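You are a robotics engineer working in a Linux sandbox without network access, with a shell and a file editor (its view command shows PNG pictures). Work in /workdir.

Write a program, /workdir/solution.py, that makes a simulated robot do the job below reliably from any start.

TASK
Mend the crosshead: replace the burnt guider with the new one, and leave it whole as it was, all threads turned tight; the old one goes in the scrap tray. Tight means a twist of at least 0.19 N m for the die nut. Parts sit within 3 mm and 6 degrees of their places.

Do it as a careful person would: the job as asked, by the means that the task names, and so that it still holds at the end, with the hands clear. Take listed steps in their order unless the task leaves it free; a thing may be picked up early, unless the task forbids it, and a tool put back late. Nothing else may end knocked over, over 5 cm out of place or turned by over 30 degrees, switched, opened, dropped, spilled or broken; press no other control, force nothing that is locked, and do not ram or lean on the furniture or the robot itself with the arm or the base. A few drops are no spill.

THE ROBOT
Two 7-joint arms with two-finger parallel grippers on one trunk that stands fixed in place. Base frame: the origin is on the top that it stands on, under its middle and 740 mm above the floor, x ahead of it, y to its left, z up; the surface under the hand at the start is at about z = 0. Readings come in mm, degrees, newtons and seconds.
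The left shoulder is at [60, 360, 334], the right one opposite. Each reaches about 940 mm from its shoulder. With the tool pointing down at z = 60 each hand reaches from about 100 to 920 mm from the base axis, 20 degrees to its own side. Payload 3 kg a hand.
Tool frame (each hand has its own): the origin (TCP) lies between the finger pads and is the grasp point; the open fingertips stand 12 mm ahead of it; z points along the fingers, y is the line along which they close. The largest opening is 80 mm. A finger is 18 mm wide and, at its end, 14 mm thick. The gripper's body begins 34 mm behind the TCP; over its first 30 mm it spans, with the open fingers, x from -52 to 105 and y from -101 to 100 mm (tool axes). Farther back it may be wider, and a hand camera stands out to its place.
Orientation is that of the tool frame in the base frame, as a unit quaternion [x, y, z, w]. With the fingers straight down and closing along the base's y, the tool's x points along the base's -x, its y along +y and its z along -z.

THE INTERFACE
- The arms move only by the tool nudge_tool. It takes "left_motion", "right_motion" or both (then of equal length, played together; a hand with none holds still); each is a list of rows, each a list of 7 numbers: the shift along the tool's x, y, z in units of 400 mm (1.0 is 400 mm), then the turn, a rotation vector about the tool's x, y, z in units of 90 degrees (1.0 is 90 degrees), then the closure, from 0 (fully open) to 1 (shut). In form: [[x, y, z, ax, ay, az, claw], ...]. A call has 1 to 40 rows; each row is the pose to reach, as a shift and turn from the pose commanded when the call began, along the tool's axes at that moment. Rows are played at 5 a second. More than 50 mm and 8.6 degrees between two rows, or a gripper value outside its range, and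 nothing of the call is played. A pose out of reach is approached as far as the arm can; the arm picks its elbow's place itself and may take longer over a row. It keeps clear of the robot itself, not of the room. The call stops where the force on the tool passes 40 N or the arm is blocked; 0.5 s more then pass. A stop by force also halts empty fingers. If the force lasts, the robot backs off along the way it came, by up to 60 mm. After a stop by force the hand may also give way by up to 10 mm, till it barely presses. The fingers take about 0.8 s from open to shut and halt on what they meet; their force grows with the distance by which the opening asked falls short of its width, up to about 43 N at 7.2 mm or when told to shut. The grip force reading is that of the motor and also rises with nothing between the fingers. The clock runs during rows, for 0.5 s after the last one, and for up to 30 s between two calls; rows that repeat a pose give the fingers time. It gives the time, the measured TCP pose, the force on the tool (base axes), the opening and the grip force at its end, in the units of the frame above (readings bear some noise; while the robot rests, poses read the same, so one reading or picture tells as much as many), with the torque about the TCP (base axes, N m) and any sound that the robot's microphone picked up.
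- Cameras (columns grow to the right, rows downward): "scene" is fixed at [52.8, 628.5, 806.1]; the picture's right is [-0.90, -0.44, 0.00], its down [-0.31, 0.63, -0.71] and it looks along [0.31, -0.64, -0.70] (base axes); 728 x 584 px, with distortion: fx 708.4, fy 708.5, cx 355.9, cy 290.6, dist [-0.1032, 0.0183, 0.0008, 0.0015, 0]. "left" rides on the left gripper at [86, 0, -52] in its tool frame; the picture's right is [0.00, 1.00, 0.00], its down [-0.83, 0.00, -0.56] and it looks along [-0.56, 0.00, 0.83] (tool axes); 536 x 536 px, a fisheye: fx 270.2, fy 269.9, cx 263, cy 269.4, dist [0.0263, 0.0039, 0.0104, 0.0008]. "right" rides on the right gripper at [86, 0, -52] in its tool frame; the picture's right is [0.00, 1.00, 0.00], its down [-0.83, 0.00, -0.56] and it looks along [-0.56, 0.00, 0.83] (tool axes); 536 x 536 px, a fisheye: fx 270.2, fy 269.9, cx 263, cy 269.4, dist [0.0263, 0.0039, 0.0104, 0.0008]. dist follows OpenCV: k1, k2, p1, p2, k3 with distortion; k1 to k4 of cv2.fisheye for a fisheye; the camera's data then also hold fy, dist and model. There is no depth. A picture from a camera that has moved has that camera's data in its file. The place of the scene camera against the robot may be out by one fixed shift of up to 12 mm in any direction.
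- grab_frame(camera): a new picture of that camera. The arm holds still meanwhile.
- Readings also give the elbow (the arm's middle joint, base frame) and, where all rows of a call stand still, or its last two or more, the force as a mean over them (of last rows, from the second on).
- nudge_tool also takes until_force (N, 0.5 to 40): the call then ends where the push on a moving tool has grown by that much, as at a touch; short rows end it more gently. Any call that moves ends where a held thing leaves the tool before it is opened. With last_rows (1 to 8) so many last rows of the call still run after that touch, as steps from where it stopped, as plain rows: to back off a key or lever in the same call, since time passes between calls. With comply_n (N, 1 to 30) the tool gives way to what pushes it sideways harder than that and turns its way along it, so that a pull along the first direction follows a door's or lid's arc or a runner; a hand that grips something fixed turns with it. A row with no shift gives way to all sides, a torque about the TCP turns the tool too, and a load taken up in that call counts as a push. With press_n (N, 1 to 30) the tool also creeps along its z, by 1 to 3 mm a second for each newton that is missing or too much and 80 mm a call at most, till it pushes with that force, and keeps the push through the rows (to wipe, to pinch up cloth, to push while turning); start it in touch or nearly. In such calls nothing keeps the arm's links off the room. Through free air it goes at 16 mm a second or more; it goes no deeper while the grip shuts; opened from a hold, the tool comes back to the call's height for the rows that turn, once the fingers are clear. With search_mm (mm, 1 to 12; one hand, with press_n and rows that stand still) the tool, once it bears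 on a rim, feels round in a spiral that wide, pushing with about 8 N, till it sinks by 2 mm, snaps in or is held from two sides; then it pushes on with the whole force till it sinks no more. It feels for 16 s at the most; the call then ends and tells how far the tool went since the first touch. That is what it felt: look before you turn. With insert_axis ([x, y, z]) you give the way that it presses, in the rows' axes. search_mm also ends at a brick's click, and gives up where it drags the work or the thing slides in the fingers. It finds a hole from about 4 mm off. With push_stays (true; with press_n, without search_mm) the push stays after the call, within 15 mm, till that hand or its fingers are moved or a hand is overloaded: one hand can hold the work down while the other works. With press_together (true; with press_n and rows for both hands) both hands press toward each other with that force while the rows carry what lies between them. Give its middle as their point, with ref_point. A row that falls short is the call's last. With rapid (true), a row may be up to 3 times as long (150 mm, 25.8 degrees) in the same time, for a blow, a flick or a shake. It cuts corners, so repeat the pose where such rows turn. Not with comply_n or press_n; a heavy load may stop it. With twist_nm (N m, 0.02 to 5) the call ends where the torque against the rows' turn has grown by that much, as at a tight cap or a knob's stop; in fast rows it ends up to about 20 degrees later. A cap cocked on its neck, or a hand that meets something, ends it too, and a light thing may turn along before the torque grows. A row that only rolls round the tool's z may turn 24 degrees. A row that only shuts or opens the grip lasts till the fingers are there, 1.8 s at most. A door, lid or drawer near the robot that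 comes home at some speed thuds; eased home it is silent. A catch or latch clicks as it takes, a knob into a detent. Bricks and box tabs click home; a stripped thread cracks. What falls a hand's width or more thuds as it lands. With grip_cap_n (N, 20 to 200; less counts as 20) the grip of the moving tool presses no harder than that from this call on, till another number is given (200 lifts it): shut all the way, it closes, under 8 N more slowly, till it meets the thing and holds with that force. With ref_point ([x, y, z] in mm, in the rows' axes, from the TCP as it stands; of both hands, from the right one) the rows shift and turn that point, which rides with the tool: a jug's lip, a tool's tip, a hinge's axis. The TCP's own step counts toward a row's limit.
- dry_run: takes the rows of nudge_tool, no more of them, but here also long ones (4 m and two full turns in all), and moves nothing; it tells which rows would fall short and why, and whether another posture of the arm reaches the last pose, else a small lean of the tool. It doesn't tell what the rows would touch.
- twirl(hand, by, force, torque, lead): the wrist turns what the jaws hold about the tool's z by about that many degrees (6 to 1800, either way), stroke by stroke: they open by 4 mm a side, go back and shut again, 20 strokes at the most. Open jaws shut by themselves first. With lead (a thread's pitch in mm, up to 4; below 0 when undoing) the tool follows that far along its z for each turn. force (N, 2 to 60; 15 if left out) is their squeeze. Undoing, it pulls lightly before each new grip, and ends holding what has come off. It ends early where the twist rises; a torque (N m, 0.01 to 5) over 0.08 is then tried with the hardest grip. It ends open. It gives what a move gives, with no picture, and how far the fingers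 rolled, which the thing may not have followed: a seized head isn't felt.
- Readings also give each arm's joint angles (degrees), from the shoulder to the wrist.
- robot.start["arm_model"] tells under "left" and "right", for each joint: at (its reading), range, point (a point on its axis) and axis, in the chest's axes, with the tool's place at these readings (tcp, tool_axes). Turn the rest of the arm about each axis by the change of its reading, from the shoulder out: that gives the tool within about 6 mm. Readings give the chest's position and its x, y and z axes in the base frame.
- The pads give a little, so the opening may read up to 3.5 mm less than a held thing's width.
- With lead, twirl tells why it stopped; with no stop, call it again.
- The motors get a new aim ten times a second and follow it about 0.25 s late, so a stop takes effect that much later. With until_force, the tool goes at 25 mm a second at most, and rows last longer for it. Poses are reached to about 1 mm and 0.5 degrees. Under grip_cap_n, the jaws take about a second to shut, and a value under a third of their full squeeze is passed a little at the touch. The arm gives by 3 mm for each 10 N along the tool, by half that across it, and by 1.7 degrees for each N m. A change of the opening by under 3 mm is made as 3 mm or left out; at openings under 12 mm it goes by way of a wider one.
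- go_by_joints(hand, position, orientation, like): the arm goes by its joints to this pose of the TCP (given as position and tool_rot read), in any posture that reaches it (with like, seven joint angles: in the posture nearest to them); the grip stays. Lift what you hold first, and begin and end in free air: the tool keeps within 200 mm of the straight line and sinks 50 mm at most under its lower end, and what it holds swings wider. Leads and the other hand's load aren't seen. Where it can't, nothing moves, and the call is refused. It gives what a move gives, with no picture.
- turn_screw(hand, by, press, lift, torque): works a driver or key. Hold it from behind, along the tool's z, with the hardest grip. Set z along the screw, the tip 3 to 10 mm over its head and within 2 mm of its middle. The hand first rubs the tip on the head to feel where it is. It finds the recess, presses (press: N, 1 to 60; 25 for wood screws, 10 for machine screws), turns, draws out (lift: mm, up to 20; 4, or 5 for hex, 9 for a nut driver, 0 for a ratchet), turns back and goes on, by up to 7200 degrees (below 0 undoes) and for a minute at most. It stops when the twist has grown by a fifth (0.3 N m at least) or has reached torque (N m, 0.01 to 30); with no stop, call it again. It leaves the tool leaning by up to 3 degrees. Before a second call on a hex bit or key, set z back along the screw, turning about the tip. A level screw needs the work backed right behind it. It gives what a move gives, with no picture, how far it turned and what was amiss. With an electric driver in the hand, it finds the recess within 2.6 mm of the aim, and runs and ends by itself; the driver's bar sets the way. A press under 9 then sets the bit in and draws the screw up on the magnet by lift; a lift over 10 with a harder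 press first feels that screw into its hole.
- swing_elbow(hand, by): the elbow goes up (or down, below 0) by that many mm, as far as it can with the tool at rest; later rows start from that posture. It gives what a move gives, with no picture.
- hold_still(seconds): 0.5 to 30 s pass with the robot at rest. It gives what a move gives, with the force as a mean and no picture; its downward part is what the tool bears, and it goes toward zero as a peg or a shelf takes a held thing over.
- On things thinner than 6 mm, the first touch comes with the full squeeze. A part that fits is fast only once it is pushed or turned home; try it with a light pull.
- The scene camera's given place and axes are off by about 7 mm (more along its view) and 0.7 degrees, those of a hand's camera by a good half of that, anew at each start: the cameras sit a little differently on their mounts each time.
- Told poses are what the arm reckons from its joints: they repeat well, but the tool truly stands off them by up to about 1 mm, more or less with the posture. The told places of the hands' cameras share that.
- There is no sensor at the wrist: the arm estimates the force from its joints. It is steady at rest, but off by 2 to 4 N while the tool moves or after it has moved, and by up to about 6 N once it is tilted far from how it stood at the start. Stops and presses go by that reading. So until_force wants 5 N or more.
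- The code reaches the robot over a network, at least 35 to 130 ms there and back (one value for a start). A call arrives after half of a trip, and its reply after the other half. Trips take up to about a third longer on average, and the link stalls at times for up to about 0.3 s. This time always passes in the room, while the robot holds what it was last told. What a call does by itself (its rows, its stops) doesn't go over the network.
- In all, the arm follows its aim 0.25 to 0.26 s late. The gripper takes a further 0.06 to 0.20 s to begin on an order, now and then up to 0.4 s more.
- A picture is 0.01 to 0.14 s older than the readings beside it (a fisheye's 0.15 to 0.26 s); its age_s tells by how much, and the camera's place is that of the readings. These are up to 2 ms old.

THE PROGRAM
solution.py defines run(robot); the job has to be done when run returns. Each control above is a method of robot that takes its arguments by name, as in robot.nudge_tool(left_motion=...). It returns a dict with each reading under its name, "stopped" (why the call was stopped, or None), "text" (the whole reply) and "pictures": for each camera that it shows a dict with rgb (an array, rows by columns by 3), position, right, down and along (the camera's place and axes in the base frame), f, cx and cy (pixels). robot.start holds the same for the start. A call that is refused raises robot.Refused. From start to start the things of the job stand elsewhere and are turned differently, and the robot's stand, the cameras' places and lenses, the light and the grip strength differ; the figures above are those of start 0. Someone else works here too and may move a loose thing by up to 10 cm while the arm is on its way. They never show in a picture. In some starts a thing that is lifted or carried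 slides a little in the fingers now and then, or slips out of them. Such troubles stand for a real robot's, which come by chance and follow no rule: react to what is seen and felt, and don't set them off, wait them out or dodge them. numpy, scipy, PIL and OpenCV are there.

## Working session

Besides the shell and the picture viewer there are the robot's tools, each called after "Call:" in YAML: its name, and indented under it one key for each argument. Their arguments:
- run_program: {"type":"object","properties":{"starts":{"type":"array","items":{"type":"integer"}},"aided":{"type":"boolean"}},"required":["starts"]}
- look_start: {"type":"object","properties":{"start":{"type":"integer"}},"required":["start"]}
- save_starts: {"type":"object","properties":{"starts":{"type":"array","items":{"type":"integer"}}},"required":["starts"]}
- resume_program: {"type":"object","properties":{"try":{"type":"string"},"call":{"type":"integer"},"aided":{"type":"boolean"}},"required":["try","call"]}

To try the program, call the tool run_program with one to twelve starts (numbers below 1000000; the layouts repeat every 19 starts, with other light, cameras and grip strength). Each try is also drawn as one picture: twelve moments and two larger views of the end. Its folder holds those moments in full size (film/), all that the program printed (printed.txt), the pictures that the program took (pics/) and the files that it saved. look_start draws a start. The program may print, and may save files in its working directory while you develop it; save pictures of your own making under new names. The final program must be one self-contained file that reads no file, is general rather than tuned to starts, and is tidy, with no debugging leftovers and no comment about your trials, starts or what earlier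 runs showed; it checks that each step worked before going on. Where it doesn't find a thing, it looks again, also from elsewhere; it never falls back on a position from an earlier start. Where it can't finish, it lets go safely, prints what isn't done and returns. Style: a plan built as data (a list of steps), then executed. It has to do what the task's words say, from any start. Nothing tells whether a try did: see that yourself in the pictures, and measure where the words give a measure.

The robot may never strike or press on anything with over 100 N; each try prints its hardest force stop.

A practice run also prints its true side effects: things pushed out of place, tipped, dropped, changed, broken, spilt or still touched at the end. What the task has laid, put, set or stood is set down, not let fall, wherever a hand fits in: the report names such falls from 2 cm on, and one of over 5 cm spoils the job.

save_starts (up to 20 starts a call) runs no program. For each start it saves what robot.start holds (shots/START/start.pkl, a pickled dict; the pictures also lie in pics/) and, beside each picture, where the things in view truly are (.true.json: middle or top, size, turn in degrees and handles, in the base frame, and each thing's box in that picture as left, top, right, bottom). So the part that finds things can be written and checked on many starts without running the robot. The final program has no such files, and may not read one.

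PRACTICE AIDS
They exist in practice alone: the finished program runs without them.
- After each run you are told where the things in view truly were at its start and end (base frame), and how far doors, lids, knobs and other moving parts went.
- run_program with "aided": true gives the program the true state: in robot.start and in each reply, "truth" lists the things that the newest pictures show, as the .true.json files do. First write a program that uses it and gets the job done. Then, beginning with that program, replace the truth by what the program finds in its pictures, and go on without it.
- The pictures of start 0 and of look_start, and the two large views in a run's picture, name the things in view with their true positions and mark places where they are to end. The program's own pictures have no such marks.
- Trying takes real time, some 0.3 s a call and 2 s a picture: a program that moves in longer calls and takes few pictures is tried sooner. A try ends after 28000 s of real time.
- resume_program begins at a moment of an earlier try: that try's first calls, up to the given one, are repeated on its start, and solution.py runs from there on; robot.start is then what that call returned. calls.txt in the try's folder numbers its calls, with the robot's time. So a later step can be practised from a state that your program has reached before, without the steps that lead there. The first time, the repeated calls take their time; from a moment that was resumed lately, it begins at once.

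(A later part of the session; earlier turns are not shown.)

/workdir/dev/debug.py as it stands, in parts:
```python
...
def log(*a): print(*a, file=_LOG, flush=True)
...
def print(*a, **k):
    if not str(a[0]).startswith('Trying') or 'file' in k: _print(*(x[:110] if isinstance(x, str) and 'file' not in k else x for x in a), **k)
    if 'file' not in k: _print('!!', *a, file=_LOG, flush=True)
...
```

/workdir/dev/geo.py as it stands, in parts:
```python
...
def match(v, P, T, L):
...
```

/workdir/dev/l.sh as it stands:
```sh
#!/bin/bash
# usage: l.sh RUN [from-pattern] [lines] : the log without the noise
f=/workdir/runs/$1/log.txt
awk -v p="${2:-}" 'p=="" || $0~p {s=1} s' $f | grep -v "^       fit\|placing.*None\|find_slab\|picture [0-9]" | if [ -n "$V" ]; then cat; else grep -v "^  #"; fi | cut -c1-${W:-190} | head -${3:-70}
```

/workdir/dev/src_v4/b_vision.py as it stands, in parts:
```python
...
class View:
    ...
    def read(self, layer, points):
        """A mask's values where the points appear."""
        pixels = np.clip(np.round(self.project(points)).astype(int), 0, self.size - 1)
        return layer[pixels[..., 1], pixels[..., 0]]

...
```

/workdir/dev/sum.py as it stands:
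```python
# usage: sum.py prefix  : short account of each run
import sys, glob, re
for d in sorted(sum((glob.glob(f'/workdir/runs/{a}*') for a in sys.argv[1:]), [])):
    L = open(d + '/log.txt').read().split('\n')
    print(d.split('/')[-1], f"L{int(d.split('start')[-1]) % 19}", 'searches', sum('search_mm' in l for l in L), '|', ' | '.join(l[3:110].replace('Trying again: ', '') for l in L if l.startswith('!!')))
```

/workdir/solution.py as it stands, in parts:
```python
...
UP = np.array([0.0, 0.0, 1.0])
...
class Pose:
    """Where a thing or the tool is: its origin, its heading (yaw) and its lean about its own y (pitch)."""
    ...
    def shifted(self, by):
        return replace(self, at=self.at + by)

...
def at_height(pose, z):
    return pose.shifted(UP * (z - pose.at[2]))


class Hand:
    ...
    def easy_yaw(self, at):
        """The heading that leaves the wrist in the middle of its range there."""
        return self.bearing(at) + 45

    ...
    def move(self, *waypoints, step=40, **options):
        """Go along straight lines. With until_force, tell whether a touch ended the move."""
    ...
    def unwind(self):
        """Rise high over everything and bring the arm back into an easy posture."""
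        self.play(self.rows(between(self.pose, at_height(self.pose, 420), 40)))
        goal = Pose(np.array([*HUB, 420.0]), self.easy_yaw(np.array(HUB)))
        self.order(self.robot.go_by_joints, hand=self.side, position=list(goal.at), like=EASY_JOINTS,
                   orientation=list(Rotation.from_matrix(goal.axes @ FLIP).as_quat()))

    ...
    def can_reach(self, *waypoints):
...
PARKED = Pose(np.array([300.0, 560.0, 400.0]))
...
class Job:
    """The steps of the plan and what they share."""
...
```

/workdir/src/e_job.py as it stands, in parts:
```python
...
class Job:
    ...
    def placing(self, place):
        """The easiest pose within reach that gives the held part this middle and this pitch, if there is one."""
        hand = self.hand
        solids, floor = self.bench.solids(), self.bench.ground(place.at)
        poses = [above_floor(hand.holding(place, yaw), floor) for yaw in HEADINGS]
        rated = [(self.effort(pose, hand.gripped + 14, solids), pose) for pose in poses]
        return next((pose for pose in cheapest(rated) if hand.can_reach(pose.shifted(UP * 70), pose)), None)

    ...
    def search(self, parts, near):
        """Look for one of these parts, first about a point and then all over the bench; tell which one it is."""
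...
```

```bash
cd /workdir; W=170 dev/l.sh 031_start109 "==== step 2" 200 | grep -v "choose_grasp\|sight_head\|is_bare\|>> recover\|>> retrieve\|placing\|>> park\|>> insert"; grep -n "40 N\|passed\|force" runs/031_start109/log.txt | grep -v until_force | cut -c1-300
```

```text
==== step 2 unscrew the die nut and set it aside (after call 14, t 20.4)
>> take  die nut
      T die nut [305, 150, 120] y72 t0
      T die nut [306, 150, 132] y13 t0
      T die nut [305, 150, 123] y13 t0
!! Trying again: the die nut has slipped from the fingers.
>> unload 
    height_on_head  die nut  -> -0.50
>> take  die nut
      T die nut [306, 150, 133] y-124 t0
      T die nut [306, 150, 194] y-124 t0
      T die nut [160, 60, 117] y167 t0
      T die carrier [305, 150, 103] y-90 t0
    fit_load  die nut P([ -0.   -0.  -51.4] y0 p0.0) True -> Fit([ 0.8 -0.8  0.1 -0. ] m0.68)
    fit_load  die nut P([ -0.   -0.  -51.4] y0 p0.0) False -> Fit([ 0.1 -0.8  0.8 -0.7] m0.75)
      T die nut [161, 60, 60] y167 t0
      T die nut [161, 58, 36] y167 t0
==== step 3 take off the pressure ring (after call 84, t 171.3)
>> take  pressure ring
    height_on_head  pressure ring  -> 0.63
!! Trying again: the pressure ring has slipped from the fingers.
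>> unload 
    height_on_head  pressure ring  -> 0.28
>> take  pressure ring
    height_on_head  pressure ring  -> 0.64
      T pressure ring [306, 150, 164] y-89 t0
      T pressure ring [140, -60, 88] y-74 t0
    fit_load  pressure ring P([  0.   0. -10.] y0 p-0.0) True -> Fit([ 1.1 -0.3 -0.   0.4] m0.77)
    fit_load  pressure ring P([  0.   0. -10.] y0 p-0.0) False -> Fit([ 1.2 -0.3 -0.1  0.2] m0.77)
      T pressure ring [140, -61, 33] y-74 t0
      T pressure ring [141, -61, 8] y-74 t0
      T pressure ring [141, -61, 6] y-74 t0
==== step 4 take off the die (after call 114, t 209.8)
>> take  crosshead die
    height_on_head  crosshead die  -> 0.47
      T crosshead die [305, 149, 151] y-90 t0
      T crosshead die [481, -220, 99] y-134 t1
    fit_load  crosshead die P([  0.    0.  -22.5] y0 p-0.0) True -> Fit([ 0.7  0.5  0.  -3.6] m0.53)
    fit_load  crosshead die P([  0.    0.  -22.5] y0 p-0.0) False -> Fit([-0.4  0.4  1.  -4.2] m0.52)
      T crosshead die [480, -221, 41] y-135 t4
      T crosshead die [480, -221, 18] y-135 t3
      T crosshead die [480, -222, 17] y-135 t0
==== step 5 take off the die carrier (after call 130, t 234.5)
>> take  die carrier
      T burnt guider [305, 150, 99] y-90 t0
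    height_on_head  die carrier  -> 0.11
      T die carrier [305, 150, 152] y-90 t1
      T die carrier [378, -281, 100] y-135 t1
    fit_load  die carrier P([  0.    0.  -30.5] y0 p-0.0) True -> Fit([ 1.4  0.5  0.  -1.8] m0.56)
    fit_load  die carrier P([  0.    0.  -30.5] y0 p-0.0) False -> Fit([ 1.2  0.5  0.1 -1.8] m0.56)
      T die carrier [380, -282, 42] y-135 t2
      T die carrier [380, -282, 18] y-135 t1
==== step 6 put the burnt guider in the scrap tray (after call 146, t 260.2)
>> take  burnt guider
    height_on_head  burnt guider  -> -0.62
      T burnt guider [305, 150, 124] y-90 t1
      T burnt guider [367, -118, 135] y-135 t0
    fit_load  burnt guider P([  0.   0. -32.] y0 p-0.0) True -> Fit([-0.2 -0.  -0.  -1.8] m0.71)
    fit_load  burnt guider P([  0.   0. -32.] y0 p-0.0) False -> Fit([-1.4 -0.1  0.6 -4. ] m0.77)
      T burnt guider [364, -119, 50] y-133 t2
      T burnt guider [364, -118, 29] y-133 t2
      T burnt guider [364, -119, 29] y-133 t0
    near burnt guider P([ 364.3 -118.2    4. ] y60 p0.0) -> P([ 363.7 -119.7    4. ] y60 p0.0) 0.78
==== step 7 fit the new guider (after call 163, t 283.4)
>> take  new guider
    near new guider P([427.6  65.8   0. ] y0 p0.0) -> P([427.   65.8   0. ] y0 p0.0) 0.57
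      T new guider [427, 65, 106] y-155 t1
      T new guider [305, 150, 136] y-141 t1
    fit_load  new guider P([  0.   0. -32.] y0 p-0.0) True -> Fit([ 1.3 -0.4  0.  -1. ] m0.61)
    fit_load  new guider P([  0.   0. -32.] y0 p-0.0) False -> Fit([ 1.6 -0.5 -1.5 -3.9] m0.73)
      T new guider [305, 149, 123] y-141 t2
      T new guider [306, 150, 99] y-141 t1
    height_on_head  new guider  -> 0.23
==== step 8 fit the die carrier (after call 182, t 307.5)
>> take  die carrier
    near die carrier P([ 379.8 -279.9    0. ] y60 p0.0) -> P([ 379.  -281.7    0. ] y60 p0.0) 0.62
      T die carrier [379, -283, 98] y-135 t0
      T die carrier [305, 150, 163] y-89 t0
    fit_load  die carrier P([  0.    0.  -30.5] y0 p-0.0) True -> Fit([ 0.4 -0.6 -0.  -1.7] m0.66)
    fit_load  die carrier P([  0.    0.  -30.5] y0 p-0.0) False -> Fit([ 0.5 -0.6 -0.1 -1.8] m0.67)
      T die carrier [306, 148, 150] y-89 t2
      T new guider [306, 149, 99] y-141 t2; die carrier [306, 149, 109] y-89 t3
      T new guider [305, 150, 99] y-140 t0; die carrier [305, 150, 103] y-88 t0
    height_on_head  die carrier  -> 0.02
==== step 9 fit the die (after call 202, t 339.9)
>> take  crosshead die
    near crosshead die P([ 480.3 -219.7    0. ] y60 p0.0) -> P([ 479.7 -221.7    0. ] y60 p0.0) 0.58
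      T crosshead die [480, -221, 98] y-135 t0
      T crosshead die [307, 151, 161] y-90 t0
    fit_load  crosshead die P([  0.    0.  -22.5] y0 p-0.0) True -> Fit([ 1.6 -0.6 -0.   0.8] m0.69)
    fit_load  crosshead die P([  0.    0.  -22.5] y0 p-0.0) False -> Fit([ 1.9 -0.6 -0.2  0.8] m0.70)
      T crosshead die [305, 149, 149] y-90 t1
      T crosshead die [306, 149, 130] y-90 t0
    height_on_head  crosshead die  -> -0.14
==== step 10 fit the pressure ring (after call 221, t 365.3)
>> take  pressure ring
    near pressure ring P([140.  -60.1   0. ] y120 p0.0) -> P([141.  -59.9   0. ] y120 p0.0) 0.58
      T pressure ring [141, -61, 86] y-73 t0
      T pressure ring [306, 149, 173] y-89 t0
    fit_load  pressure ring P([  0.    0.  -13.5] y0 p-0.0) True -> Fit([-0.1 -0.6 -0.  -2.3] m0.65)
    fit_load  pressure ring P([  0.    0.  -13.5] y0 p-0.0) False -> Fit([ 1.  -0.6 -0.1 -0.1] m0.72)
      T pressure ring [306, 148, 161] y-89 t2
      T pressure ring [305, 149, 139] y-88 t0
    height_on_head  pressure ring  -> 0.11
==== step 11 put on the die nut (after call 241, t 392.1)
>> take  die nut
    near die nut P([159.8  59.5   0. ] y150 p0.0) -> P([161.6  58.2   0. ] y150 p0.0) 0.63
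      T die nut [162, 58, 117] y167 t0
      T die nut [304, 151, 204] y167 t0
    fit_load  die nut P([  0.   0. -50.] y0 p-0.0) True -> Fit([ 0.9 -0.4  0.1 -0.6] m0.63)
    fit_load  die nut P([  0.   0. -50.] y0 p-0.0) False -> Fit([ 0.3 -0.4  0.7 -1.2] m0.69)
      T die nut [305, 149, 191] y167 t1
      T die nut [305, 150, 123] y167 t0
    height_on_head  die nut  -> -0.33
==== step 12 tighten the die nut (after call 260, t 417.1)
      T die nut [305, 150, 120] y86 t0
      T die nut [305, 150, 115] y-74 t0
    twist_home  0.10 -> True
    height_on_head  die nut  -> -0.59
==== step 13 withdraw (after call 305, t 506.5)
!! The crosshead is mended.
!! cpu 38 calls 306 pics 37
86:  #62 r t134.9 n15  p[305.0, 149.6, 136.8] y18 p-0.1 F[0.9, -0.1, 0.3] Mz0.17 w51.9 f26.3 q[87, 21, -23, 123, 13, 37, 36] stopped in row 3 (right hand): the force on the tool passed its limit at 40 N (the readings are from after the stop); the commande 
```

```bash
cd /workdir; sed -n 66,104p runs/031_start109/log.txt | cut -c1-230 | grep -v "^       fit"; V=1 W=260 dev/l.sh 031_start109 "==== step 3" 14 | tail -9
```

```text
  #50 r t110.1 n2  p[305.2, 149.8, 206.2] y-141 p-0.1 F[0.0, 0.1, -0.6] Mz0.21 w14.0 f0.1 q[7, 23, 59, 121, -26, 49, -136]  
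>> retrieve  die nut
  #51 r t112.0 n6  p[305.5, 149.1, 420.0] y-141 p0.0 F[0.3, 0.4, 0.2] Mz0.09 w14.0 f0.1 q[-9, 1, 74, 104, -1, 74, -153]  
  #52 r t115.3 n0 UNWIND p[300.2, -79.8, 420.0] y94 p0.1 F[-0.3, 0.3, -0.7] Mz0.06 w14.0 f0.0 q[50, -34, 0, 138, 0, 75, -44]  
  #54 r t119.8 n19  p[305.8, 150.2, 177.3] y-141 p0.2 F[-0.4, 0.3, -1.1] Mz0.25 w14.0 f0.1 q[64, 15, 0, 123, 0, 41, -154]  
  #55 picture 7
    sight_head   -> P([305.4 150.7   0. ] y-0 p0.0)
    height_on_head  die nut  -> -0.50
>> take  die nut
  #57 r t127.5 n33  p[305.5, 150.3, 197.1] y-1 p-0.0 F[0.7, 0.9, -0.6] Mz0.13 w72.0 f0.1 q[91, 15, -28, 122, 9, 44, 58]  
  #58 picture 8
    sight_head   -> P([305.4 150.2   0. ] y-0 p0.0)
  #59 r t128.8 n2  p[305.5, 150.3, 197.0] y-1 p-0.0 F[0.6, 0.8, -0.6] Mz0.12 w72.0 f0.2 q[91, 15, -28, 122, 9, 44, 58]  
  #60 r t132.0 n3 {'until_force': 8} p[305.6, 150.3, 136.8] y-1 p0.1 F[0.2, 0.9, -1.3] Mz-0.06 w72.0 f0.1 q[89, 21, -24, 123, 15, 37, 54]  
  #61 r t133.7 n1 {'grip_cap_n': 200} p[305.6, 149.4, 136.8] y-0 p0.1 F[-0.5, -4.3, 0.1] Mz-0.03 w51.9 f26.8 q[89, 21, -24, 123, 15, 37, 54]  
  #62 r t134.9 n15  p[305.0, 149.6, 136.8] y18 p-0.1 F[0.9, -0.1, 0.3] Mz0.17 w51.9 f26.3 q[87, 21, -23, 123, 13, 37, 36] stopped in row 3 (right hand): the force on the tool passed its limit at 40 N (the readings are from after t
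  #63 r t136.0 n2 {'until_force': 12} p[305.0, 149.6, 136.8] y18 p-0.0 F[1.3, 0.6, 0.2] Mz0.09 w51.9 f26.9 q[87, 21, -23, 123, 13, 37, 36] stopped in row 2 (right hand): the force on the tool changed by as much as was asked; the c
  #64 r t137.0 n2  p[305.0, 149.6, 136.8] y18 p-0.0 F[0.9, 0.1, 0.2] Mz0.08 w51.9 f27.0 q[87, 21, -23, 123, 13, 37, 36]  
  #65 r t138.0 n1  p[305.0, 149.5, 136.7] y18 p-0.0 F[0.9, 0.2, 0.2] Mz0.13 w61.9 f0.1 q[87, 21, -23, 123, 13, 37, 36]  
  #66 r t138.8 n1  p[304.3, 150.0, 136.4] y-1 p-0.1 F[0.7, -0.4, -0.5] Mz0.06 w61.9 f0.1 q[90, 21, -25, 123, 15, 37, 54]  
  #67 r t140.3 n1  p[304.5, 149.7, 136.3] y-0 p-0.1 F[0.3, -0.3, -0.8] Mz0.01 w51.9 f26.5 q[90, 21, -25, 123, 15, 37, 54]  
  #68 r t143.9 n15  p[305.4, 149.8, 137.8] y-141 p-0.0 F[1.9, -0.8, -0.3] Mz-0.27 w51.9 f27.3 q[53, 19, 10, 124, -6, 36, -150]  
  #69 r t145.1 n2 {'until_force': 12} p[305.2, 149.8, 137.8] y-141 p0.1 F[1.0, 0.0, -0.8] Mz0.23 w51.8 f26.8 q[53, 19, 11, 124, -6, 36, -150] stopped in row 2 (right hand): the force on the tool changed by as much as was asked; th
  #70 r t146.1 n2  p[305.2, 149.8, 137.8] y-141 p0.1 F[0.6, 0.1, -0.8] Mz0.24 w51.8 f26.8 q[53, 19, 10, 124, -6, 36, -150]  
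  #71 r t147.1 n1  p[305.3, 149.8, 137.8] y-141 p0.1 F[1.4, 0.2, -0.8] Mz0.23 w61.8 f0.0 q[53, 19, 10, 124, -6, 36, -150]  
  #72 r t149.7 n10  p[305.6, 150.0, 138.1] y-1 p-0.0 F[0.4, -0.2, 0.3] Mz0.05 w61.8 f0.2 q[86, 21, -22, 123, 13, 37, 56]  
  #73 r t151.2 n1  p[305.4, 150.0, 138.1] y-1 p-0.0 F[0.1, -0.3, 0.3] Mz0.07 w51.8 f27.2 q[86, 21, -22, 123, 12, 37, 56]  
  #74 r t155.6 n15  p[304.6, 149.9, 138.4] y-141 p0.0 F[0.3, 0.8, -2.0] Mz0.11 w51.8 f27.1 q[52, 19, 12, 123, -7, 36, -150]  
  #75 r t157.5 n2 {'until_force': 12} p[305.5, 149.5, 147.8] y-141 p-0.1 F[1.0, 1.1, -5.2] Mz0.12 w51.8 f27.0 q[51, 18, 12, 123, -6, 37, -150]  
      T die nut [306, 150, 133] y-124 t0
  #76 r t159.3 n6  p[305.5, 149.9, 208.8] y-141 p-0.2 F[1.0, 0.1, -4.7] Mz0.08 w51.8 f27.3 q[50, 12, 14, 122, -4, 46, -151]  
      T die nut [306, 150, 194] y-124 t0
>> park 
    placing  P([160.  60.  36.] y0 p0.0) -> P([160.   60.   51.4] y150 p0.0)
    height_on_head  pressure ring  -> 0.63
    sight_head   -> P([305.3 149.7   0. ] y-0 p0.0)
  #89 r t176.9 n2  p[306.0, 149.7, 179.3] y105 p-0.1 F[-0.1, 0.9, -1.1] Mz0.11 w65.8 f0.1 q[50, 15, 14, 123, -5, 41, -37]  
  #90 r t179.2 n2 {'until_force': 8} p[305.2, 149.6, 143.2] y105 p0.3 F[1.0, 0.9, -0.9] Mz0.17 w65.8 f0.2 q[50, 19, 13, 123, -7, 37, -35]  
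  #91 r t180.6 n1 {'grip_cap_n': 200} p[305.1, 149.6, 143.3] y105 p0.3 F[0.7, 0.8, -0.8] Mz0.17 w37.5 f26.8 q[50, 19, 13, 123, -7, 37, -35]  
  #92 r t182.0 n3  p[304.7, 149.6, 168.3] y105 p0.3 F[2.3, 1.8, -1.3] Mz0.04 w0.0 f21.9 q[50, 16, 14, 123, -6, 40, -36] stopped in row 3 (right hand): the held thing left the tool; the commanded pose is now the measured one 
!! Trying again: the pressure ring has slipped from the fingers.
>> recover  the pressure ring has slipped from the fingers
>> unload 
```

Call:
run_program:
  starts: [100,101,107,110,84,74,39,106,115,123,129,126]
  aided: true

```text
start 100: the program ran to its end; ended at 441 s after 273 calls; force stops 2, the hardest at 40 N; side effects: none; picture: runs/032_start100/film.png
truly, at the start (base frame, mm): new guider middle [301.0, 36.0, 25.0], turned -127.0 degrees; crosshead die middle [305.0, 150.0, 130.0], turned -90.0 degrees; pressure ring middle [305.0, 150.0, 139.0], turned -90.0 degrees; die nut middle [305.0, 150.0, 115.0], turned -90.0 degrees; scrap top [364.0, -88.0, 4.0], turned -112.0 degrees; scrap tray middle [364.0, -88.0, 18.0], turned -112.0 degrees; leaflet middle [509.0, 241.0, 133.0], turned -81.0 degrees
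truly, at the end (base frame, mm): new guider middle [305.0, 150.0, 99.0], turned -111.0 degrees; crosshead die middle [305.0, 150.0, 130.0], turned -90.0 degrees; pressure ring middle [305.0, 149.0, 139.0], turned -90.0 degrees; die nut middle [305.0, 150.0, 115.0], turned -98.0 degrees; burnt guider middle [364.0, -89.0, 29.0], turned -73.0 degrees; scrap top [364.0, -88.0, 4.0], turned -112.0 degrees; leaflet middle [509.0, 241.0, 133.0], turned -81.0 degrees; scrap tray middle [364.0, -88.0, 18.0], turned -112.0 degrees
The crosshead is mended.
cpu 53 calls 273 pics 37

start 101: the program ran to its end; ended at 481 s after 296 calls; force stops 1, the hardest at 40 N; side effects: none; picture: runs/032_start101/film.png
truly, at the start (base frame, mm): new guider middle [270.0, -140.0, 25.0], turned 21.0 degrees; crosshead die middle [255.0, 100.0, 130.0], turned -90.0 degrees; pressure ring middle [255.0, 100.0, 139.0], turned -90.0 degrees; die nut middle [255.0, 100.0, 115.0], turned -90.0 degrees; scrap top [358.0, -43.0, 4.0], turned -158.0 degrees; leaflet middle [591.0, 107.0, 133.0], turned -87.0 degrees; scrap tray middle [358.0, -43.0, 18.0], turned -158.0 degrees
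truly, at the end (base frame, mm): new guider middle [255.0, 100.0, 99.0], turned -24.0 degrees; crosshead die middle [256.0, 99.0, 130.0], turned -75.0 degrees; pressure ring middle [256.0, 99.0, 139.0], turned -104.0 degrees; die nut middle [255.0, 100.0, 115.0], turned -144.0 degrees; burnt guider middle [357.0, -44.0, 29.0], turned -105.0 degrees; scrap top [358.0, -43.0, 4.0], turned -158.0 degrees; scrap tray middle [358.0, -43.0, 18.0], turned -158.0 degrees; leaflet middle [591.0, 107.0, 133.0], turned -87.0 degrees
The crosshead is mended.
cpu 54 calls 296 pics 38

start 107: the program ran to its end; ended at 420 s after 259 calls; force stops 0; side effects: none; picture: runs/032_start107/film.png
truly, at the start (base frame, mm): new guider middle [186.0, 153.0, 25.0], turned 48.0 degrees; crosshead die middle [255.0, 200.0, 130.0], turned -90.0 degrees; pressure ring middle [255.0, 200.0, 139.0], turned -90.0 degrees; die nut middle [255.0, 200.0, 115.0], turned -90.0 degrees; scrap top [330.0, -11.0, 4.0], turned -66.0 degrees; leaflet middle [579.0, 154.0, 133.0], turned -100.0 degrees; scrap tray middle [330.0, -11.0, 18.0], turned -66.0 degrees
truly, at the end (base frame, mm): new guider middle [255.0, 200.0, 99.0], turned 109.0 degrees; crosshead die middle [256.0, 199.0, 130.0], turned -88.0 degrees; pressure ring middle [256.0, 199.0, 139.0], turned -89.0 degrees; die nut middle [255.0, 200.0, 115.0], turned -95.0 degrees; burnt guider middle [332.0, -9.0, 29.0], turned -152.0 degrees; scrap top [330.0, -11.0, 4.0], turned -66.0 degrees; scrap tray middle [330.0, -11.0, 18.0], turned -66.0 degrees; leaflet middle [579.0, 154.0, 133.0], turned -100.0 degrees
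The crosshead is mended.
cpu 33 calls 259 pics 34

start 110: the program ran to its end; ended at 436 s after 280 calls; force stops 0; side effects: none; picture: runs/032_start110/film.png
truly, at the start (base frame, mm): new guider middle [146.0, -116.0, 25.0], turned -142.0 degrees; crosshead die middle [255.0, 0.0, 130.0], turned -90.0 degrees; pressure ring middle [255.0, 0.0, 139.0], turned -90.0 degrees; die nut middle [255.0, 0.0, 115.0], turned -90.0 degrees; scrap top [322.0, -249.0, 4.0], turned -89.0 degrees; leaflet middle [560.0, -79.0, 133.0], turned -100.0 degrees
truly, at the end (base frame, mm): crosshead die middle [255.0, 0.0, 130.0], turned -82.0 degrees; pressure ring middle [256.0, 0.0, 139.0], turned -86.0 degrees; die nut middle [255.0, 0.0, 115.0], turned -100.0 degrees; burnt guider middle [321.0, -250.0, 29.0], turned -165.0 degrees; scrap top [322.0, -249.0, 4.0], turned -89.0 degrees; leaflet middle [560.0, -79.0, 133.0], turned -100.0 degrees; scrap tray middle [322.0, -249.0, 18.0], turned -89.0 degrees
The crosshead is mended.
cpu 38 calls 280 pics 34

start 84: the program ran to its end; ended at 464 s after 287 calls; force stops 0; side effects: none; picture: runs/032_start84/film.png
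truly, at the start (base frame, mm): new guider middle [358.0, -66.0, 25.0], turned -134.0 degrees; crosshead die middle [305.0, 50.0, 130.0], turned -90.0 degrees; pressure ring middle [305.0, 50.0, 139.0], turned -90.0 degrees; die nut middle [305.0, 50.0, 115.0], turned -90.0 degrees; scrap top [349.0, -205.0, 4.0], turned -89.0 degrees; leaflet middle [620.0, 38.0, 133.0], turned -78.0 degrees; scrap tray middle [349.0, -205.0, 18.0], turned -89.0 degrees
truly, at the end (base frame, mm): new guider middle [305.0, 50.0, 99.0], turned -119.0 degrees; crosshead die middle [305.0, 49.0, 130.0], turned -87.0 degrees; pressure ring middle [305.0, 49.0, 139.0], turned -69.0 degrees; die nut middle [305.0, 50.0, 115.0], turned -98.0 degrees; burnt guider middle [348.0, -207.0, 29.0], turned -165.0 degrees; scrap top [349.0, -205.0, 4.0], turned -89.0 degrees; leaflet middle [620.0, 38.0, 133.0], turned -78.0 degrees; scrap tray middle [349.0, -205.0, 18.0], turned -89.0 degrees
The crosshead is mended.
cpu 52 calls 287 pics 39

start 74: the program ran to its end; ended at 436 s after 261 calls; force stops 0; side effects: none; picture: runs/032_start74/film.png
truly, at the start (base frame, mm): new guider middle [201.0, 114.0, 25.0], turned -10.0 degrees; crosshead die middle [255.0, 200.0, 130.0], turned -90.0 degrees; pressure ring middle [255.0, 200.0, 139.0], turned -90.0 degrees; die nut middle [255.0, 200.0, 115.0], turned -90.0 degrees; scrap top [307.0, 7.0, 4.0], turned -3.0 degrees; leaflet middle [568.0, 259.0, 133.0], turned -94.0 degrees; scrap tray middle [307.0, 7.0, 18.0], turned -3.0 degrees
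truly, at the end (base frame, mm): new guider middle [255.0, 200.0, 99.0], turned 34.0 degrees; crosshead die middle [255.0, 200.0, 130.0], turned -89.0 degrees; pressure ring middle [256.0, 200.0, 139.0], turned -89.0 degrees; die nut middle [255.0, 200.0, 115.0], turned -91.0 degrees; burnt guider middle [308.0, 5.0, 29.0], turned -105.0 degrees; scrap top [307.0, 7.0, 4.0], turned -3.0 degrees; scrap tray middle [307.0, 7.0, 18.0], turned -3.0 degrees; leaflet middle [568.0, 259.0, 133.0], turned -94.0 degrees
The crosshead is mended.
cpu 36 calls 261 pics 33

start 39: the program ran to its end; ended at 487 s after 269 calls; force stops 1, the hardest at 40 N; side effects: none; picture: runs/032_start39/film.png
truly, at the start (base frame, mm): new guider middle [302.0, 85.0, 9.0], turned -82.0 degrees; crosshead die middle [205.0, 150.0, 130.0], turned -90.0 degrees; pressure ring middle [205.0, 150.0, 139.0], turned -90.0 degrees; die nut middle [205.0, 150.0, 115.0], turned -90.0 degrees; scrap top [284.0, -112.0, 4.0], turned -93.0 degrees; leaflet middle [459.0, 51.0, 133.0], turned -88.0 degrees; scrap tray middle [284.0, -112.0, 18.0], turned -93.0 degrees
truly, at the end (base frame, mm): new guider middle [205.0, 150.0, 99.0], turned 79.0 degrees; crosshead die middle [206.0, 149.0, 130.0], turned -88.0 degrees; pressure ring middle [206.0, 149.0, 139.0], turned -90.0 degrees; die nut middle [205.0, 150.0, 115.0], turned -94.0 degrees; burnt guider middle [284.0, -112.0, 29.0], turned -60.0 degrees; scrap top [284.0, -112.0, 4.0], turned -93.0 degrees; leaflet middle [459.0, 51.0, 133.0], turned -88.0 degrees; scrap tray middle [284.0, -112.0, 18.0], turned -93.0 degrees
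The crosshead is mended.
cpu 36 calls 269 pics 34

start 106: the program ran to its end; ended at 436 s after 267 calls; force stops 0; side effects: none; picture: runs/032_start106/film.png
truly, at the start (base frame, mm): new guider middle [359.0, -11.0, 9.0], turned 1.0 degrees; crosshead die middle [305.0, 100.0, 130.0], turned -90.0 degrees; pressure ring middle [305.0, 100.0, 139.0], turned -90.0 degrees; die nut middle [305.0, 100.0, 115.0], turned -90.0 degrees; scrap top [172.0, -68.0, 4.0], turned -85.0 degrees; leaflet middle [629.0, 16.0, 133.0], turned -93.0 degrees
truly, at the end (base frame, mm): new guider middle [305.0, 100.0, 99.0], turned 40.0 degrees; crosshead die middle [305.0, 99.0, 130.0], turned -90.0 degrees; pressure ring middle [306.0, 99.0, 139.0], turned -90.0 degrees; die nut middle [305.0, 100.0, 115.0], turned -99.0 degrees; burnt guider middle [173.0, -69.0, 29.0], turned -44.0 degrees; scrap top [172.0, -68.0, 4.0], turned -85.0 degrees; scrap tray middle [172.0, -68.0, 18.0], turned -85.0 degrees; leaflet middle [629.0, 16.0, 133.0], turned -93.0 degrees
The crosshead is mended.
cpu 39 calls 267 pics 34

start 115: the program ran to its end; ended at 199 s after 150 calls; force stops 1, the hardest at 40 N; side effects: xh carrier is still touched; picture: runs/032_start115/film.png
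truly, at the start (base frame, mm): new guider middle [302.0, 85.0, 9.0], turned -82.0 degrees; crosshead die middle [205.0, 150.0, 130.0], turned -90.0 degrees; pressure ring middle [205.0, 150.0, 139.0], turned -90.0 degrees; die nut middle [205.0, 150.0, 115.0], turned -90.0 degrees; scrap top [284.0, -112.0, 4.0], turned -93.0 degrees; leaflet middle [459.0, 51.0, 133.0], turned -88.0 degrees
truly, at the end (base frame, mm): new guider middle [302.0, 85.0, 9.0], turned -82.0 degrees; die carrier middle [205.0, 151.0, 318.0], turned -90.0 degrees; crosshead die middle [280.0, 281.0, 17.0], turned 15.0 degrees; pressure ring middle [499.0, -282.0, 6.0], turned -150.0 degrees; die nut middle [379.0, -301.0, 36.0], turned -158.0 degrees; burnt guider middle [205.0, 150.0, 99.0], turned -90.0 degrees; scrap top [284.0, -112.0, 4.0], turned -93.0 degrees; leaflet middle [459.0, 51.0, 133.0], turned -88.0 degrees; scrap tray middle [284.0, -112.0, 18.0], turned -93.0 degrees
While stopping: there is no place for the die carrier.
Stopped: there is no place for the die carrier. Not done: take off the die carrier; put the burnt guider in th
cpu 28 calls 150 pics 12

start 123: the program ran to its end; ended at 445 s after 271 calls; force stops 0; side effects: none; picture: runs/032_start123/film.png
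truly, at the start (base frame, mm): new guider middle [343.0, 72.0, 25.0], turned -161.0 degrees; crosshead die middle [255.0, 200.0, 130.0], turned -90.0 degrees; pressure ring middle [255.0, 200.0, 139.0], turned -90.0 degrees; die nut middle [255.0, 200.0, 115.0], turned -90.0 degrees; scrap top [89.0, 122.0, 4.0], turned 12.0 degrees; leaflet middle [545.0, 186.0, 133.0], turned -107.0 degrees
truly, at the end (base frame, mm): new guider middle [255.0, 200.0, 99.0], turned -160.0 degrees; crosshead die middle [256.0, 199.0, 130.0], turned -88.0 degrees; pressure ring middle [256.0, 199.0, 139.0], turned -90.0 degrees; die nut middle [255.0, 200.0, 115.0], turned -93.0 degrees; burnt guider middle [108.0, 126.0, 29.0], turned -75.0 degrees; scrap top [89.0, 122.0, 4.0], turned 12.0 degrees; scrap tray middle [89.0, 122.0, 18.0], turned 12.0 degrees; leaflet middle [545.0, 186.0, 133.0], turned -107.0 degrees
The crosshead is mended.
cpu 37 calls 271 pics 33

start 129: the program ran to its end; ended at 537 s after 337 calls; force stops 0; side effects: none; picture: runs/032_start129/film.png
truly, at the start (base frame, mm): new guider middle [146.0, -116.0, 25.0], turned -142.0 degrees; crosshead die middle [255.0, 0.0, 130.0], turned -90.0 degrees; pressure ring middle [255.0, 0.0, 139.0], turned -90.0 degrees; die nut middle [255.0, 0.0, 115.0], turned -90.0 degrees; scrap top [322.0, -249.0, 4.0], turned -89.0 degrees; leaflet middle [560.0, -79.0, 133.0], turned -100.0 degrees
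truly, at the end (base frame, mm): crosshead die middle [256.0, 0.0, 130.0], turned -76.0 degrees; pressure ring middle [255.0, -1.0, 139.0], turned -80.0 degrees; die nut middle [255.0, 0.0, 115.0], turned -99.0 degrees; burnt guider middle [322.0, -250.0, 29.0], turned -163.0 degrees; scrap top [322.0, -249.0, 4.0], turned -89.0 degrees; leaflet middle [560.0, -79.0, 133.0], turned -100.0 degrees; scrap tray middle [322.0, -249.0, 18.0], turned -89.0 degrees
The crosshead is mended.
cpu 74 calls 337 pics 46

start 126: the program ran to its end; ended at 430 s after 257 calls; force stops 0; side effects: none; picture: runs/032_start126/film.png
truly, at the start (base frame, mm): new guider middle [185.0, 153.0, 25.0], turned 48.0 degrees; crosshead die middle [255.0, 200.0, 130.0], turned -90.0 degrees; pressure ring middle [255.0, 200.0, 139.0], turned -90.0 degrees; die nut middle [255.0, 200.0, 115.0], turned -90.0 degrees; scrap top [330.0, -11.0, 4.0], turned -66.0 degrees; leaflet middle [579.0, 155.0, 133.0], turned -100.0 degrees; scrap tray middle [330.0, -11.0, 18.0], turned -66.0 degrees
truly, at the end (base frame, mm): new guider middle [255.0, 200.0, 99.0], turned 110.0 degrees; crosshead die middle [256.0, 199.0, 130.0], turned -89.0 degrees; pressure ring middle [256.0, 199.0, 139.0], turned -89.0 degrees; die nut middle [255.0, 200.0, 115.0], turned -93.0 degrees; burnt guider middle [329.0, -11.0, 29.0], turned -152.0 degrees; scrap top [330.0, -11.0, 4.0], turned -66.0 degrees; scrap tray middle [330.0, -11.0, 18.0], turned -66.0 degrees; leaflet middle [579.0, 155.0, 133.0], turned -100.0 degrees
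The crosshead is mended.
cpu 34 calls 257 pics 33
```

```bash
cd /workdir; python dev/sum.py 032 | cut -c1-330; cat > dev/slips.py <<'E'
import glob,re,sys
for f in sorted(sum((glob.glob(f'/workdir/runs/{a}*/log.txt') for a in sys.argv[1:]), [])):
    L=open(f).read().split('\n')
    for i,l in enumerate(L):
        forced = 'FORCED' in l
        if forced or 'left the tool' in l and not any('FORCED' in x for x in L[max(0,i-3):i+1]):
            step=[x for x in L[:i] if x.startswith('====')]
            T=[x.strip()[:100] for x in L[i+1:i+9] if x.strip().startswith('T ')]
            print(f.split('/')[3], 'F' if forced else 'R', step[-1][5:35] if step else '', '|', re.search(r'p\[[^\]]*\]',L[i + forced]).group(0), '|', ' >> '.join(T[-1:]))
        if 'passed its limit' in l: print(f.split('/')[3], '40N', [x for x in L[:i] if x.startswith('====')][-1][5:35], l[:120])
E
python dev/slips.py 032; V=1 W=200 dev/l.sh 032_start115 "==== step 5" 30; grep -c "placing.*None" runs/032_start115/log.txt; grep "is_bare\|placing.*P(.*P(" runs/032_start115/log.txt
```

```text
032_start100 L5 searches 0 | the arm was stopped: stopped in row 4 (right hand): the force on the tool passed its limit at | the die nut has slipped from the fingers. | The crosshead is mended. | cpu 53 calls 273 pics 37
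032_start101 L6 searches 2 | the die nut has slipped from the fingers. | the die nut cannot be brought to its seat as it is held. | The crosshead is mended. | cpu 54 calls 296 pics 38
032_start106 L11 searches 2 | The crosshead is mended. | cpu 39 calls 267 pics 34
032_start107 L12 searches 2 | The crosshead is mended. | cpu 33 calls 259 pics 34
032_start110 L15 searches 2 | The crosshead is mended. | cpu 38 calls 280 pics 34
032_start115 L1 searches 0 | While stopping: there is no place for the die carrier. | Stopped: there is no place for the die carrier. Not done: take off the die carrier; put the burnt guider in | cpu 28 calls 150 pics 12
032_start123 L9 searches 1 | The crosshead is mended. | cpu 37 calls 271 pics 33
032_start126 L12 searches 1 | The crosshead is mended. | cpu 34 calls 257 pics 33
032_start129 L15 searches 1 | the pressure ring has slipped from the fingers. | the new guider has slipped from the fingers. | the arm falls short of its aim. | the crosshead die has slipped from the fingers. | The crosshead is mended. | cpu 74 calls 337 pics 46
032_start39 L1 searches 1 | the arm falls short of its aim. | The crosshead is mended. | cpu 36 calls 269 pics 34
032_start74 L17 searches 2 | The crosshead is mended. | cpu 36 calls 261 pics 33
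032_start84 L8 searches 3 | the pressure ring has slipped from the fingers. | The crosshead is mended. | cpu 52 calls 287 pics 39
032_start100 40N step 2 unscrew the die nut and   #52 r t112.7 n4  p[140.2, 59.9, 84.1] y165 p-0.7 F[-1.0, 2.1, 2.5] Mz0.11 w55.6 f0.3 q[53, 11, 22, 150, -11, 18, -77] 
032_start100 40N step 2 unscrew the die nut and !! Trying again: the arm was stopped: stopped in row 4 (right hand): the force on the tool passed its limit at 40 N (the
032_start100 40N step 2 unscrew the die nut and >> recover  the arm was stopped: stopped in row 4 (right hand): the force on the tool passed its limit at 40 N (the read
032_start100 40N step 11 put on the die nut (af   #228 r t360.6 n19 {'until_force': 7} p[305.6, 150.0, 136.7] y105 p-0.5 F[-1.0, 1.9, -3.5] Mz0.14 w51.7 f43.2 q[45, 20,
032_start101 R step 2 unscrew the die nut and | p[400.0, 201.3, 134.4] | T die nut [445, 343, 26] y-136 t90
032_start101 40N step 3 take off the pressure r   #81 r t171.4 n10 {'until_force': 6} p[399.5, 199.0, 12.9] y105 p2.2 F[0.3, -0.8, 1.6] Mz0.14 w37.1 f27.9 q[58, 46, 0, 
032_start115 40N step 3 take off the pressure r   #71 r t152.0 n11 {'until_force': 6} p[498.6, -282.5, 12.8] y60 p2.8 F[0.0, -0.3, 0.1] Mz-0.03 w37.0 f36.9 q[25, 26, -1
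032_start129 R step 3 take off the pressure r | p[400.2, 100.2, 105.2] | T pressure ring [400, 99, 6] y-80 t0
032_start129 R step 7 fit the new guider (aft | p[146.0, -116.0, 114.6] | T new guider [145, -119, 25] y-140 t0
032_start129 R step 9 fit the die (after call | p[401.0, 201.3, 178.6] | T crosshead die [402, 201, 17] y-17 t0
032_start39 40N step 3 take off the pressure r   #71 r t154.7 n10 {'until_force': 6} p[500.3, -280.8, 13.3] y60 p2.9 F[-0.6, -0.8, -0.3] Mz0.19 w37.0 f39.2 q[26, 26, -
032_start84 R step 10 fit the pressure ring  | p[340.9, 219.3, 92.8] | T pressure ring [346, 220, 6] y-72 t0
==== step 5 take off the die carrier (after call 89, t 179.6)
>> take  die carrier
    choose_grasp  die carrier P([206.1 150.   85. ] y-0 p0.0) -> G(P([206.1 150.  115.5] y120 p0.0) o66 held P([  0.    0.  -30.5] y0 p-0.0))
  #92 r t184.9 n20  p[205.9, 149.7, 155.9] y120 p-0.2 F[-0.1, -0.4, 0.7] Mz-0.03 w65.3 f0.1 q[66, 12, 7, 131, -2, 36, -44]  
      T burnt guider [205, 150, 99] y-90 t0
    sight_head   -> P([206.4 149.6   0. ] y-0 p0.0)
    height_on_head  die carrier  -> 0.21
    sight_head   -> P([206.4 149.6   0. ] y-0 p0.0)
  #94 r t186.2 n2  p[206.6, 149.1, 155.9] y120 p-0.1 F[-0.2, -0.2, 1.0] Mz-0.04 w65.3 f0.1 q[66, 12, 7, 131, -2, 36, -44]  
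  #95 r t188.6 n3 {'until_force': 8} p[207.0, 149.6, 115.1] y120 p-0.0 F[-0.9, 0.7, 0.3] Mz-0.11 w65.3 f0.1 q[69, 17, 4, 131, -2, 30, -44]  
  #96 r t190.3 n1 {'grip_cap_n': 200} p[206.2, 149.8, 115.2] y120 p0.1 F[-3.0, -1.8, 1.4] Mz-0.12 w37.6 f37.1 q[69, 17, 4, 131, -2, 30, -44]  
  #97 r t191.8 n5  p[206.2, 149.8, 164.7] y120 p-0.0 F[-0.3, -1.1, -0.8] Mz-0.3 w37.6 f37.5 q[68, 11, 5, 131, -1, 37, -44]  
      T die carrier [206, 150, 153] y-90 t1
>> park 
>> park 
!! While stopping: there is no place for the die carrier.
   dry runs short: 52
  #150 r t198.9 n6  p[205.9, 150.1, 330.0] y120 p-0.1 F[-0.3, -0.7, -0.9] Mz-0.02 w37.6 f37.4 q[66, -2, 7, 122, 0, 60, -46]  
      T die carrier [205, 151, 318] y-90 t1
!! Stopped: there is no place for the die carrier. Not done: take off the die carrier; put the burnt guider in the scrap tray; fit the new guider; fit the die carrier; fit the die; fit the pressure ri
!! cpu 28 calls 150 pics 12
56
    placing  P([ 380. -300.   36.] y0 p0.0) -> P([ 380.  -300.    49.9] y60 p0.0)
    is_bare   [ 380. -300.   36.] -> True
    placing  P([ 500.  -280.     5.5] y0 p-0.0) -> P([ 500.  -280.    13.5] y60 p0.0)
    is_bare   [ 500.  -280.     5.5] -> True
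    placing  P([280. 280.  17.] y0 p-0.0) -> P([280.  280.   22.5] y225 p0.0)
    is_bare   [280. 280.  17.] -> True
```

```bash
cd /workdir; grep -n -B9 -A3 "passed its limit" runs/032_start100/log.txt | grep -v "   fit\|placing" | cut -c1-210 | head -42; for r in 39 129; do grep -B5 -m1 "falls short of its aim" runs/032_start$r/log.txt | cut -c1-420; done
```

```text
60->> park 
62-  #50 r t110.9 n18  p[140.1, 59.6, 131.2] y165 p-0.2 F[-0.3, 2.2, -3.3] Mz-0.07 w51.7 f42.4 q[52, 2, 26, 151, -1, 26, -84]  
63-      T die nut [141, 59, 117] y-40 t1
64-  #51 picture 7
65-      T die carrier [305, 150, 103] y-90 t0
68-    is_bare   [140.  60.  36.] -> True
69:  #52 r t112.7 n4  p[140.2, 59.9, 84.1] y165 p-0.7 F[-1.0, 2.1, 2.5] Mz0.11 w55.6 f0.3 q[53, 11, 22, 150, -11, 18, -77] stopped in row 4 (right hand): the force on the tool passed its limit at 40 N (the read
70-      T die nut [141, 65, 36] y-38 t0
71:!! Trying again: the arm was stopped: stopped in row 4 (right hand): the force on the tool passed its limit at 40 N (the readings are from after the stop); the commanded pose is now the measured one.
72:>> recover  the arm was stopped: stopped in row 4 (right hand): the force on the tool passed its limit at 40 N (the readings are from after the stop); the commanded pose is now the measured one
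73->> take  die nut
74->> park 
--
386-  #225 r t354.7 n17  p[305.7, 152.7, 217.3] y105 p0.4 F[-0.7, 2.0, -4.0] Mz0.11 w51.7 f42.6 q[41, 12, 24, 121, -7, 47, -35]  
387-      T die nut [305, 152, 204] y-98 t1
388-  #226 picture 34
392-    sight_head   -> P([305.7 151.3   0. ] y-0 p0.0)
393-  #227 r t356.4 n2  p[305.7, 149.3, 204.8] y105 p-0.5 F[-1.2, 1.3, -3.3] Mz0.1 w51.7 f42.5 q[43, 12, 20, 123, -6, 44, -36]  
394-      T die nut [305, 149, 191] y-97 t1
395:  #228 r t360.6 n19 {'until_force': 7} p[305.6, 150.0, 136.7] y105 p-0.5 F[-1.0, 1.9, -3.5] Mz0.14 w51.7 f43.2 q[45, 20, 18, 124, -10, 36, -33] stopped in row 19 (right hand): the force on the tool passed i
396-      T die nut [305, 150, 123] y-98 t0
397-  #229 r t361.6 n1  p[305.7, 150.1, 136.9] y105 p-0.5 F[-0.6, 1.4, 0.1] Mz0.15 w65.8 f0.1 q[45, 20, 18, 124, -10, 36, -33]  
398-  #230 r t362.8 n3  p[305.2, 149.9, 186.1] y105 p-0.6 F[-0.7, 1.0, 0.1] Mz0.14 w65.8 f0.0 q[43, 15, 21, 123, -7, 42, -36]  
       fit sight_head Fit([-0.   0.6] m0.53)
    sight_head   -> P([205.4 150.3   0. ] y0 p0.0)
  #135 r t258.2 n2  p[206.1, 142.9, 129.9] y90 p-65.8 F[0.6, -0.8, 3.4] Mz0.21 w16.5 f38.6 q[-28, 98, 67, 139, -164, 28, 57]  
      T new guider [206, 150, 122] y79 t1
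  #136 r t259.9 n8 {'until_force': 7} p[207.5, 143.1, 128.5] y90 p-65.8 F[0.1, -0.5, 4.2] Mz0.17 w16.5 f39.4 q[-28, 98, 67, 139, -164, 28, 57]  ['right hand out of reach, approached as far as the arm can: row 2 (row 2: joint 2, 5 at its end (1 is at the shoulder); short by 6.0 mm and 1.0 degrees)']
!! Trying again: the arm falls short of its aim.
  #178 r t295.6 n2  p[143.9, -119.1, 93.5] y105 p0.1 F[0.2, 0.1, 1.1] Mz0.04 w46.0 f0.1 q[12, -65, 93, 173, 90, 65, -85]  
  #179 r t298.9 n3 {'until_force': 8} p[145.2, -117.7, 32.0] y105 p0.1 F[0.1, 0.5, 1.4] Mz0.02 w46.0 f0.1 q[1, -65, 110, 168, 105, 61, -91]  
  #180 r t300.0 n1 {'grip_cap_n': 200} p[145.1, -117.8, 32.0] y105 p0.1 F[0.3, 0.5, 1.8] Mz0.01 w16.7 f33.3 q[1, -65, 110, 168, 105, 61, -91]  
  #181 r t301.4 n5  p[145.7, -117.1, 106.1] y105 p0.1 F[-0.6, 0.0, -0.8] Mz-0.04 w16.7 f33.1 q[13, -75, 91, 173, 90, 75, -84]  ['right hand out of reach, approached as far as the arm can: row 4 (row 4: joint 4 at its end (1 is at the shoulder); short by 7.0 mm and 0.0 degrees)']
      T new guider [146, -118, 100] y-140 t1
!! Trying again: the arm falls short of its aim.
```

```bash
cd /workdir; python - <<'E'
import glob,re,collections
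st=collections.defaultdict(list)
for f in sorted(glob.glob('runs/03[12]*/log.txt')):
    L=open(f).read().split('\n')
    for i,l in enumerate(L):
        m=re.match(r'    fit_load  (.*?) P\(.* p(-?[\d.]+)\) True -> Fit\(\[(.*)\] m([\d.]+)',l)
        if m and abs(float(m[2]))<1:
            name=m[1]; v=[float(x) for x in m[3].split()]
            def tr(rng):
                for k in rng:
                    t=re.search(name+r' \[(.*?)\] y-?\d+ t(\d+)',L[k])
                    if t and L[k].startswith('      T'): return t[1],int(t[2])
            ins=any(x.startswith('>> insert') for x in L[i-14:i]) and not any(x.startswith('>> park') for x in L[i-9:i])
            s=any('search_mm' in x for x in L[i:i+13])
            st[name].append((v[0],v[1],v[3],tr(range(i,0,-1))[1],tr(range(i,i+12))[1] if tr(range(i,i+12)) else -1,ins,s))
import numpy as np
for n,a in st.items():
    a=np.array(a,float); print(n,len(a),'x %.1f±%.1f y %.1f±%.1f pitch %.1f±%.1f'%(a[:,0].mean(),a[:,0].std(),a[:,1].mean(),a[:,1].std(),a[:,2].mean(),a[:,2].std()),'true tilt before %.1f after %.1f'%(a[:,3].mean(),a[:,4].mean()),'max',a[:,3].max(),'inserts',a[:,5].sum(),'searches',a[:,6].sum())
E
```

```text
die nut 23 x 0.7±0.9 y -0.2±0.5 pitch -0.0±0.5 true tilt before 0.3 after 0.3 max 1.0 inserts 11.0 searches 0.0
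pressure ring 24 x 1.0±1.0 y -0.1±0.4 pitch -1.2±1.4 true tilt before 0.2 after 1.3 max 1.0 inserts 12.0 searches 1.0
crosshead die 25 x 1.1±1.1 y -0.1±0.5 pitch 0.1±1.8 true tilt before 0.4 after 1.5 max 1.0 inserts 12.0 searches 3.0
die carrier 24 x 1.2±1.1 y 0.1±0.4 pitch -1.3±0.6 true tilt before 0.4 after 1.5 max 1.0 inserts 12.0 searches 8.0
burnt guider 12 x 0.5±0.7 y -0.1±0.4 pitch -0.2±1.4 true tilt before 1.1 after 1.7 max 2.0 inserts 0.0 searches 0.0
new guider 8 x 0.7±0.7 y -0.2±0.7 pitch -0.2±1.9 true tilt before 0.9 after 1.8 max 2.0 inserts 8.0 searches 4.0
```

```bash
cd /workdir; grep "placing.*p-\?0.0) -> None" runs/032_start115/log.txt | head -15 | cut -c14-40 | tr '\n' ' '; cat src/*.py > solution.py; cat >> solution.py <<'E'

def run(robot):
    j = Job(robot); h = j.hand; j.other.move(PARKED); h.unwind(); h.move(at_height(h.pose, 300))
    for x in range(700, 59, -40):
        s = ''
        for y in range(440, -481, -40):
            at = np.array([x, y, 14.0]); ok = 0
            if x > 580 and abs(y) < 200: s += '  '; continue
            for by in (0, 70, -70):
                p = Pose(at, h.easy_yaw(at) + by)
                if h.can_reach(p.shifted(UP * 110), p, p.shifted(UP * 110)): ok = 3 if by == 0 else 1; break
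            s += ' ' + '.+ #'[ok]
        print('%3d' % x, s)
E
```

```text
P([ 280. -260.   18.] y0 p- P([ 140. -180.   18.] y0 p- P([ 280. -340.   18.] y0 p- P([ 220. -260.   18.] y0 p- P([200. 300.  18.] y0 p-0.0 P([ 220. -320.   18.] y0 p- P([ 160. -240.   18.] y0 p- P([ 280. -260.   18.] y0 p- P([ 140. -180.   18.] y0 p- P([ 280. -340.   18.] y0 p- P([ 220. -260.   18.] y0 p- P([200. 300.  18.] y0 p-0.0 P([ 220. -320.   18.] y0 p- P([ 160. -240.   18.] y0 p- 
```

Call:
run_program:
  starts: [115]
  aided: true

```text
start 115: the program ran to its end; ended at 66 s after 680 calls; force stops 0; side effects: none; picture: runs/033_start115/film.png
truly, at the start (base frame, mm): new guider middle [302.0, 85.0, 9.0], turned -82.0 degrees; crosshead die middle [205.0, 150.0, 130.0], turned -90.0 degrees; pressure ring middle [205.0, 150.0, 139.0], turned -90.0 degrees; die nut middle [205.0, 150.0, 115.0], turned -90.0 degrees; scrap top [284.0, -112.0, 4.0], turned -93.0 degrees; leaflet middle [459.0, 51.0, 133.0], turned -88.0 degrees
truly, at the end (base frame, mm): new guider middle [302.0, 85.0, 9.0], turned -82.0 degrees; crosshead die middle [205.0, 150.0, 130.0], turned -90.0 degrees; pressure ring middle [205.0, 150.0, 139.0], turned -90.0 degrees; die nut middle [205.0, 150.0, 115.0], turned -90.0 degrees; scrap top [284.0, -112.0, 4.0], turned -93.0 degrees; scrap tray middle [284.0, -112.0, 18.0], turned -93.0 degrees; leaflet middle [459.0, 51.0, 133.0], turned -88.0 degrees
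700  . . . . . . .                   # # # # # # # #
660  . . . . . . .                   # # # # # # # #
620  . . . . . . #                   # # # # # # # #
580  . . . . . # # # # # # # # # # # # # # # # # # #
540  . . . . # # # # # # # # # # # # # # # # # # # #
500  . . . . # # # # # # # # # # # # # # # # # # # #
460  . . . # # # # # # # # # # # # # # # # # # # # #
420  . . . # # # # # # # # # # # # # # # # # # # # #
380  . . # # # # # # # # # # # # # # # # # # # # # #
340  . . # # # # # # # # # # # # # # # # # # # # # #
300  . # # # # # # # # # # # # # # # # # . . . . . .
260  . . . # # # # # # # # # # # # # . . . . . . . .
220  . . . . # # # # # # # # # # # . . . . . . . . .
180  . . . . . # # # # # # # # # # . . . . . . . . .
140  . . . . . . . # # # # # # . . . . . . . . . . .
100  . . . . . . . # # + + + # . . . . . . . . . . .
 60  . . . . . . . # # . . . . . . . . . . . . . . .
```

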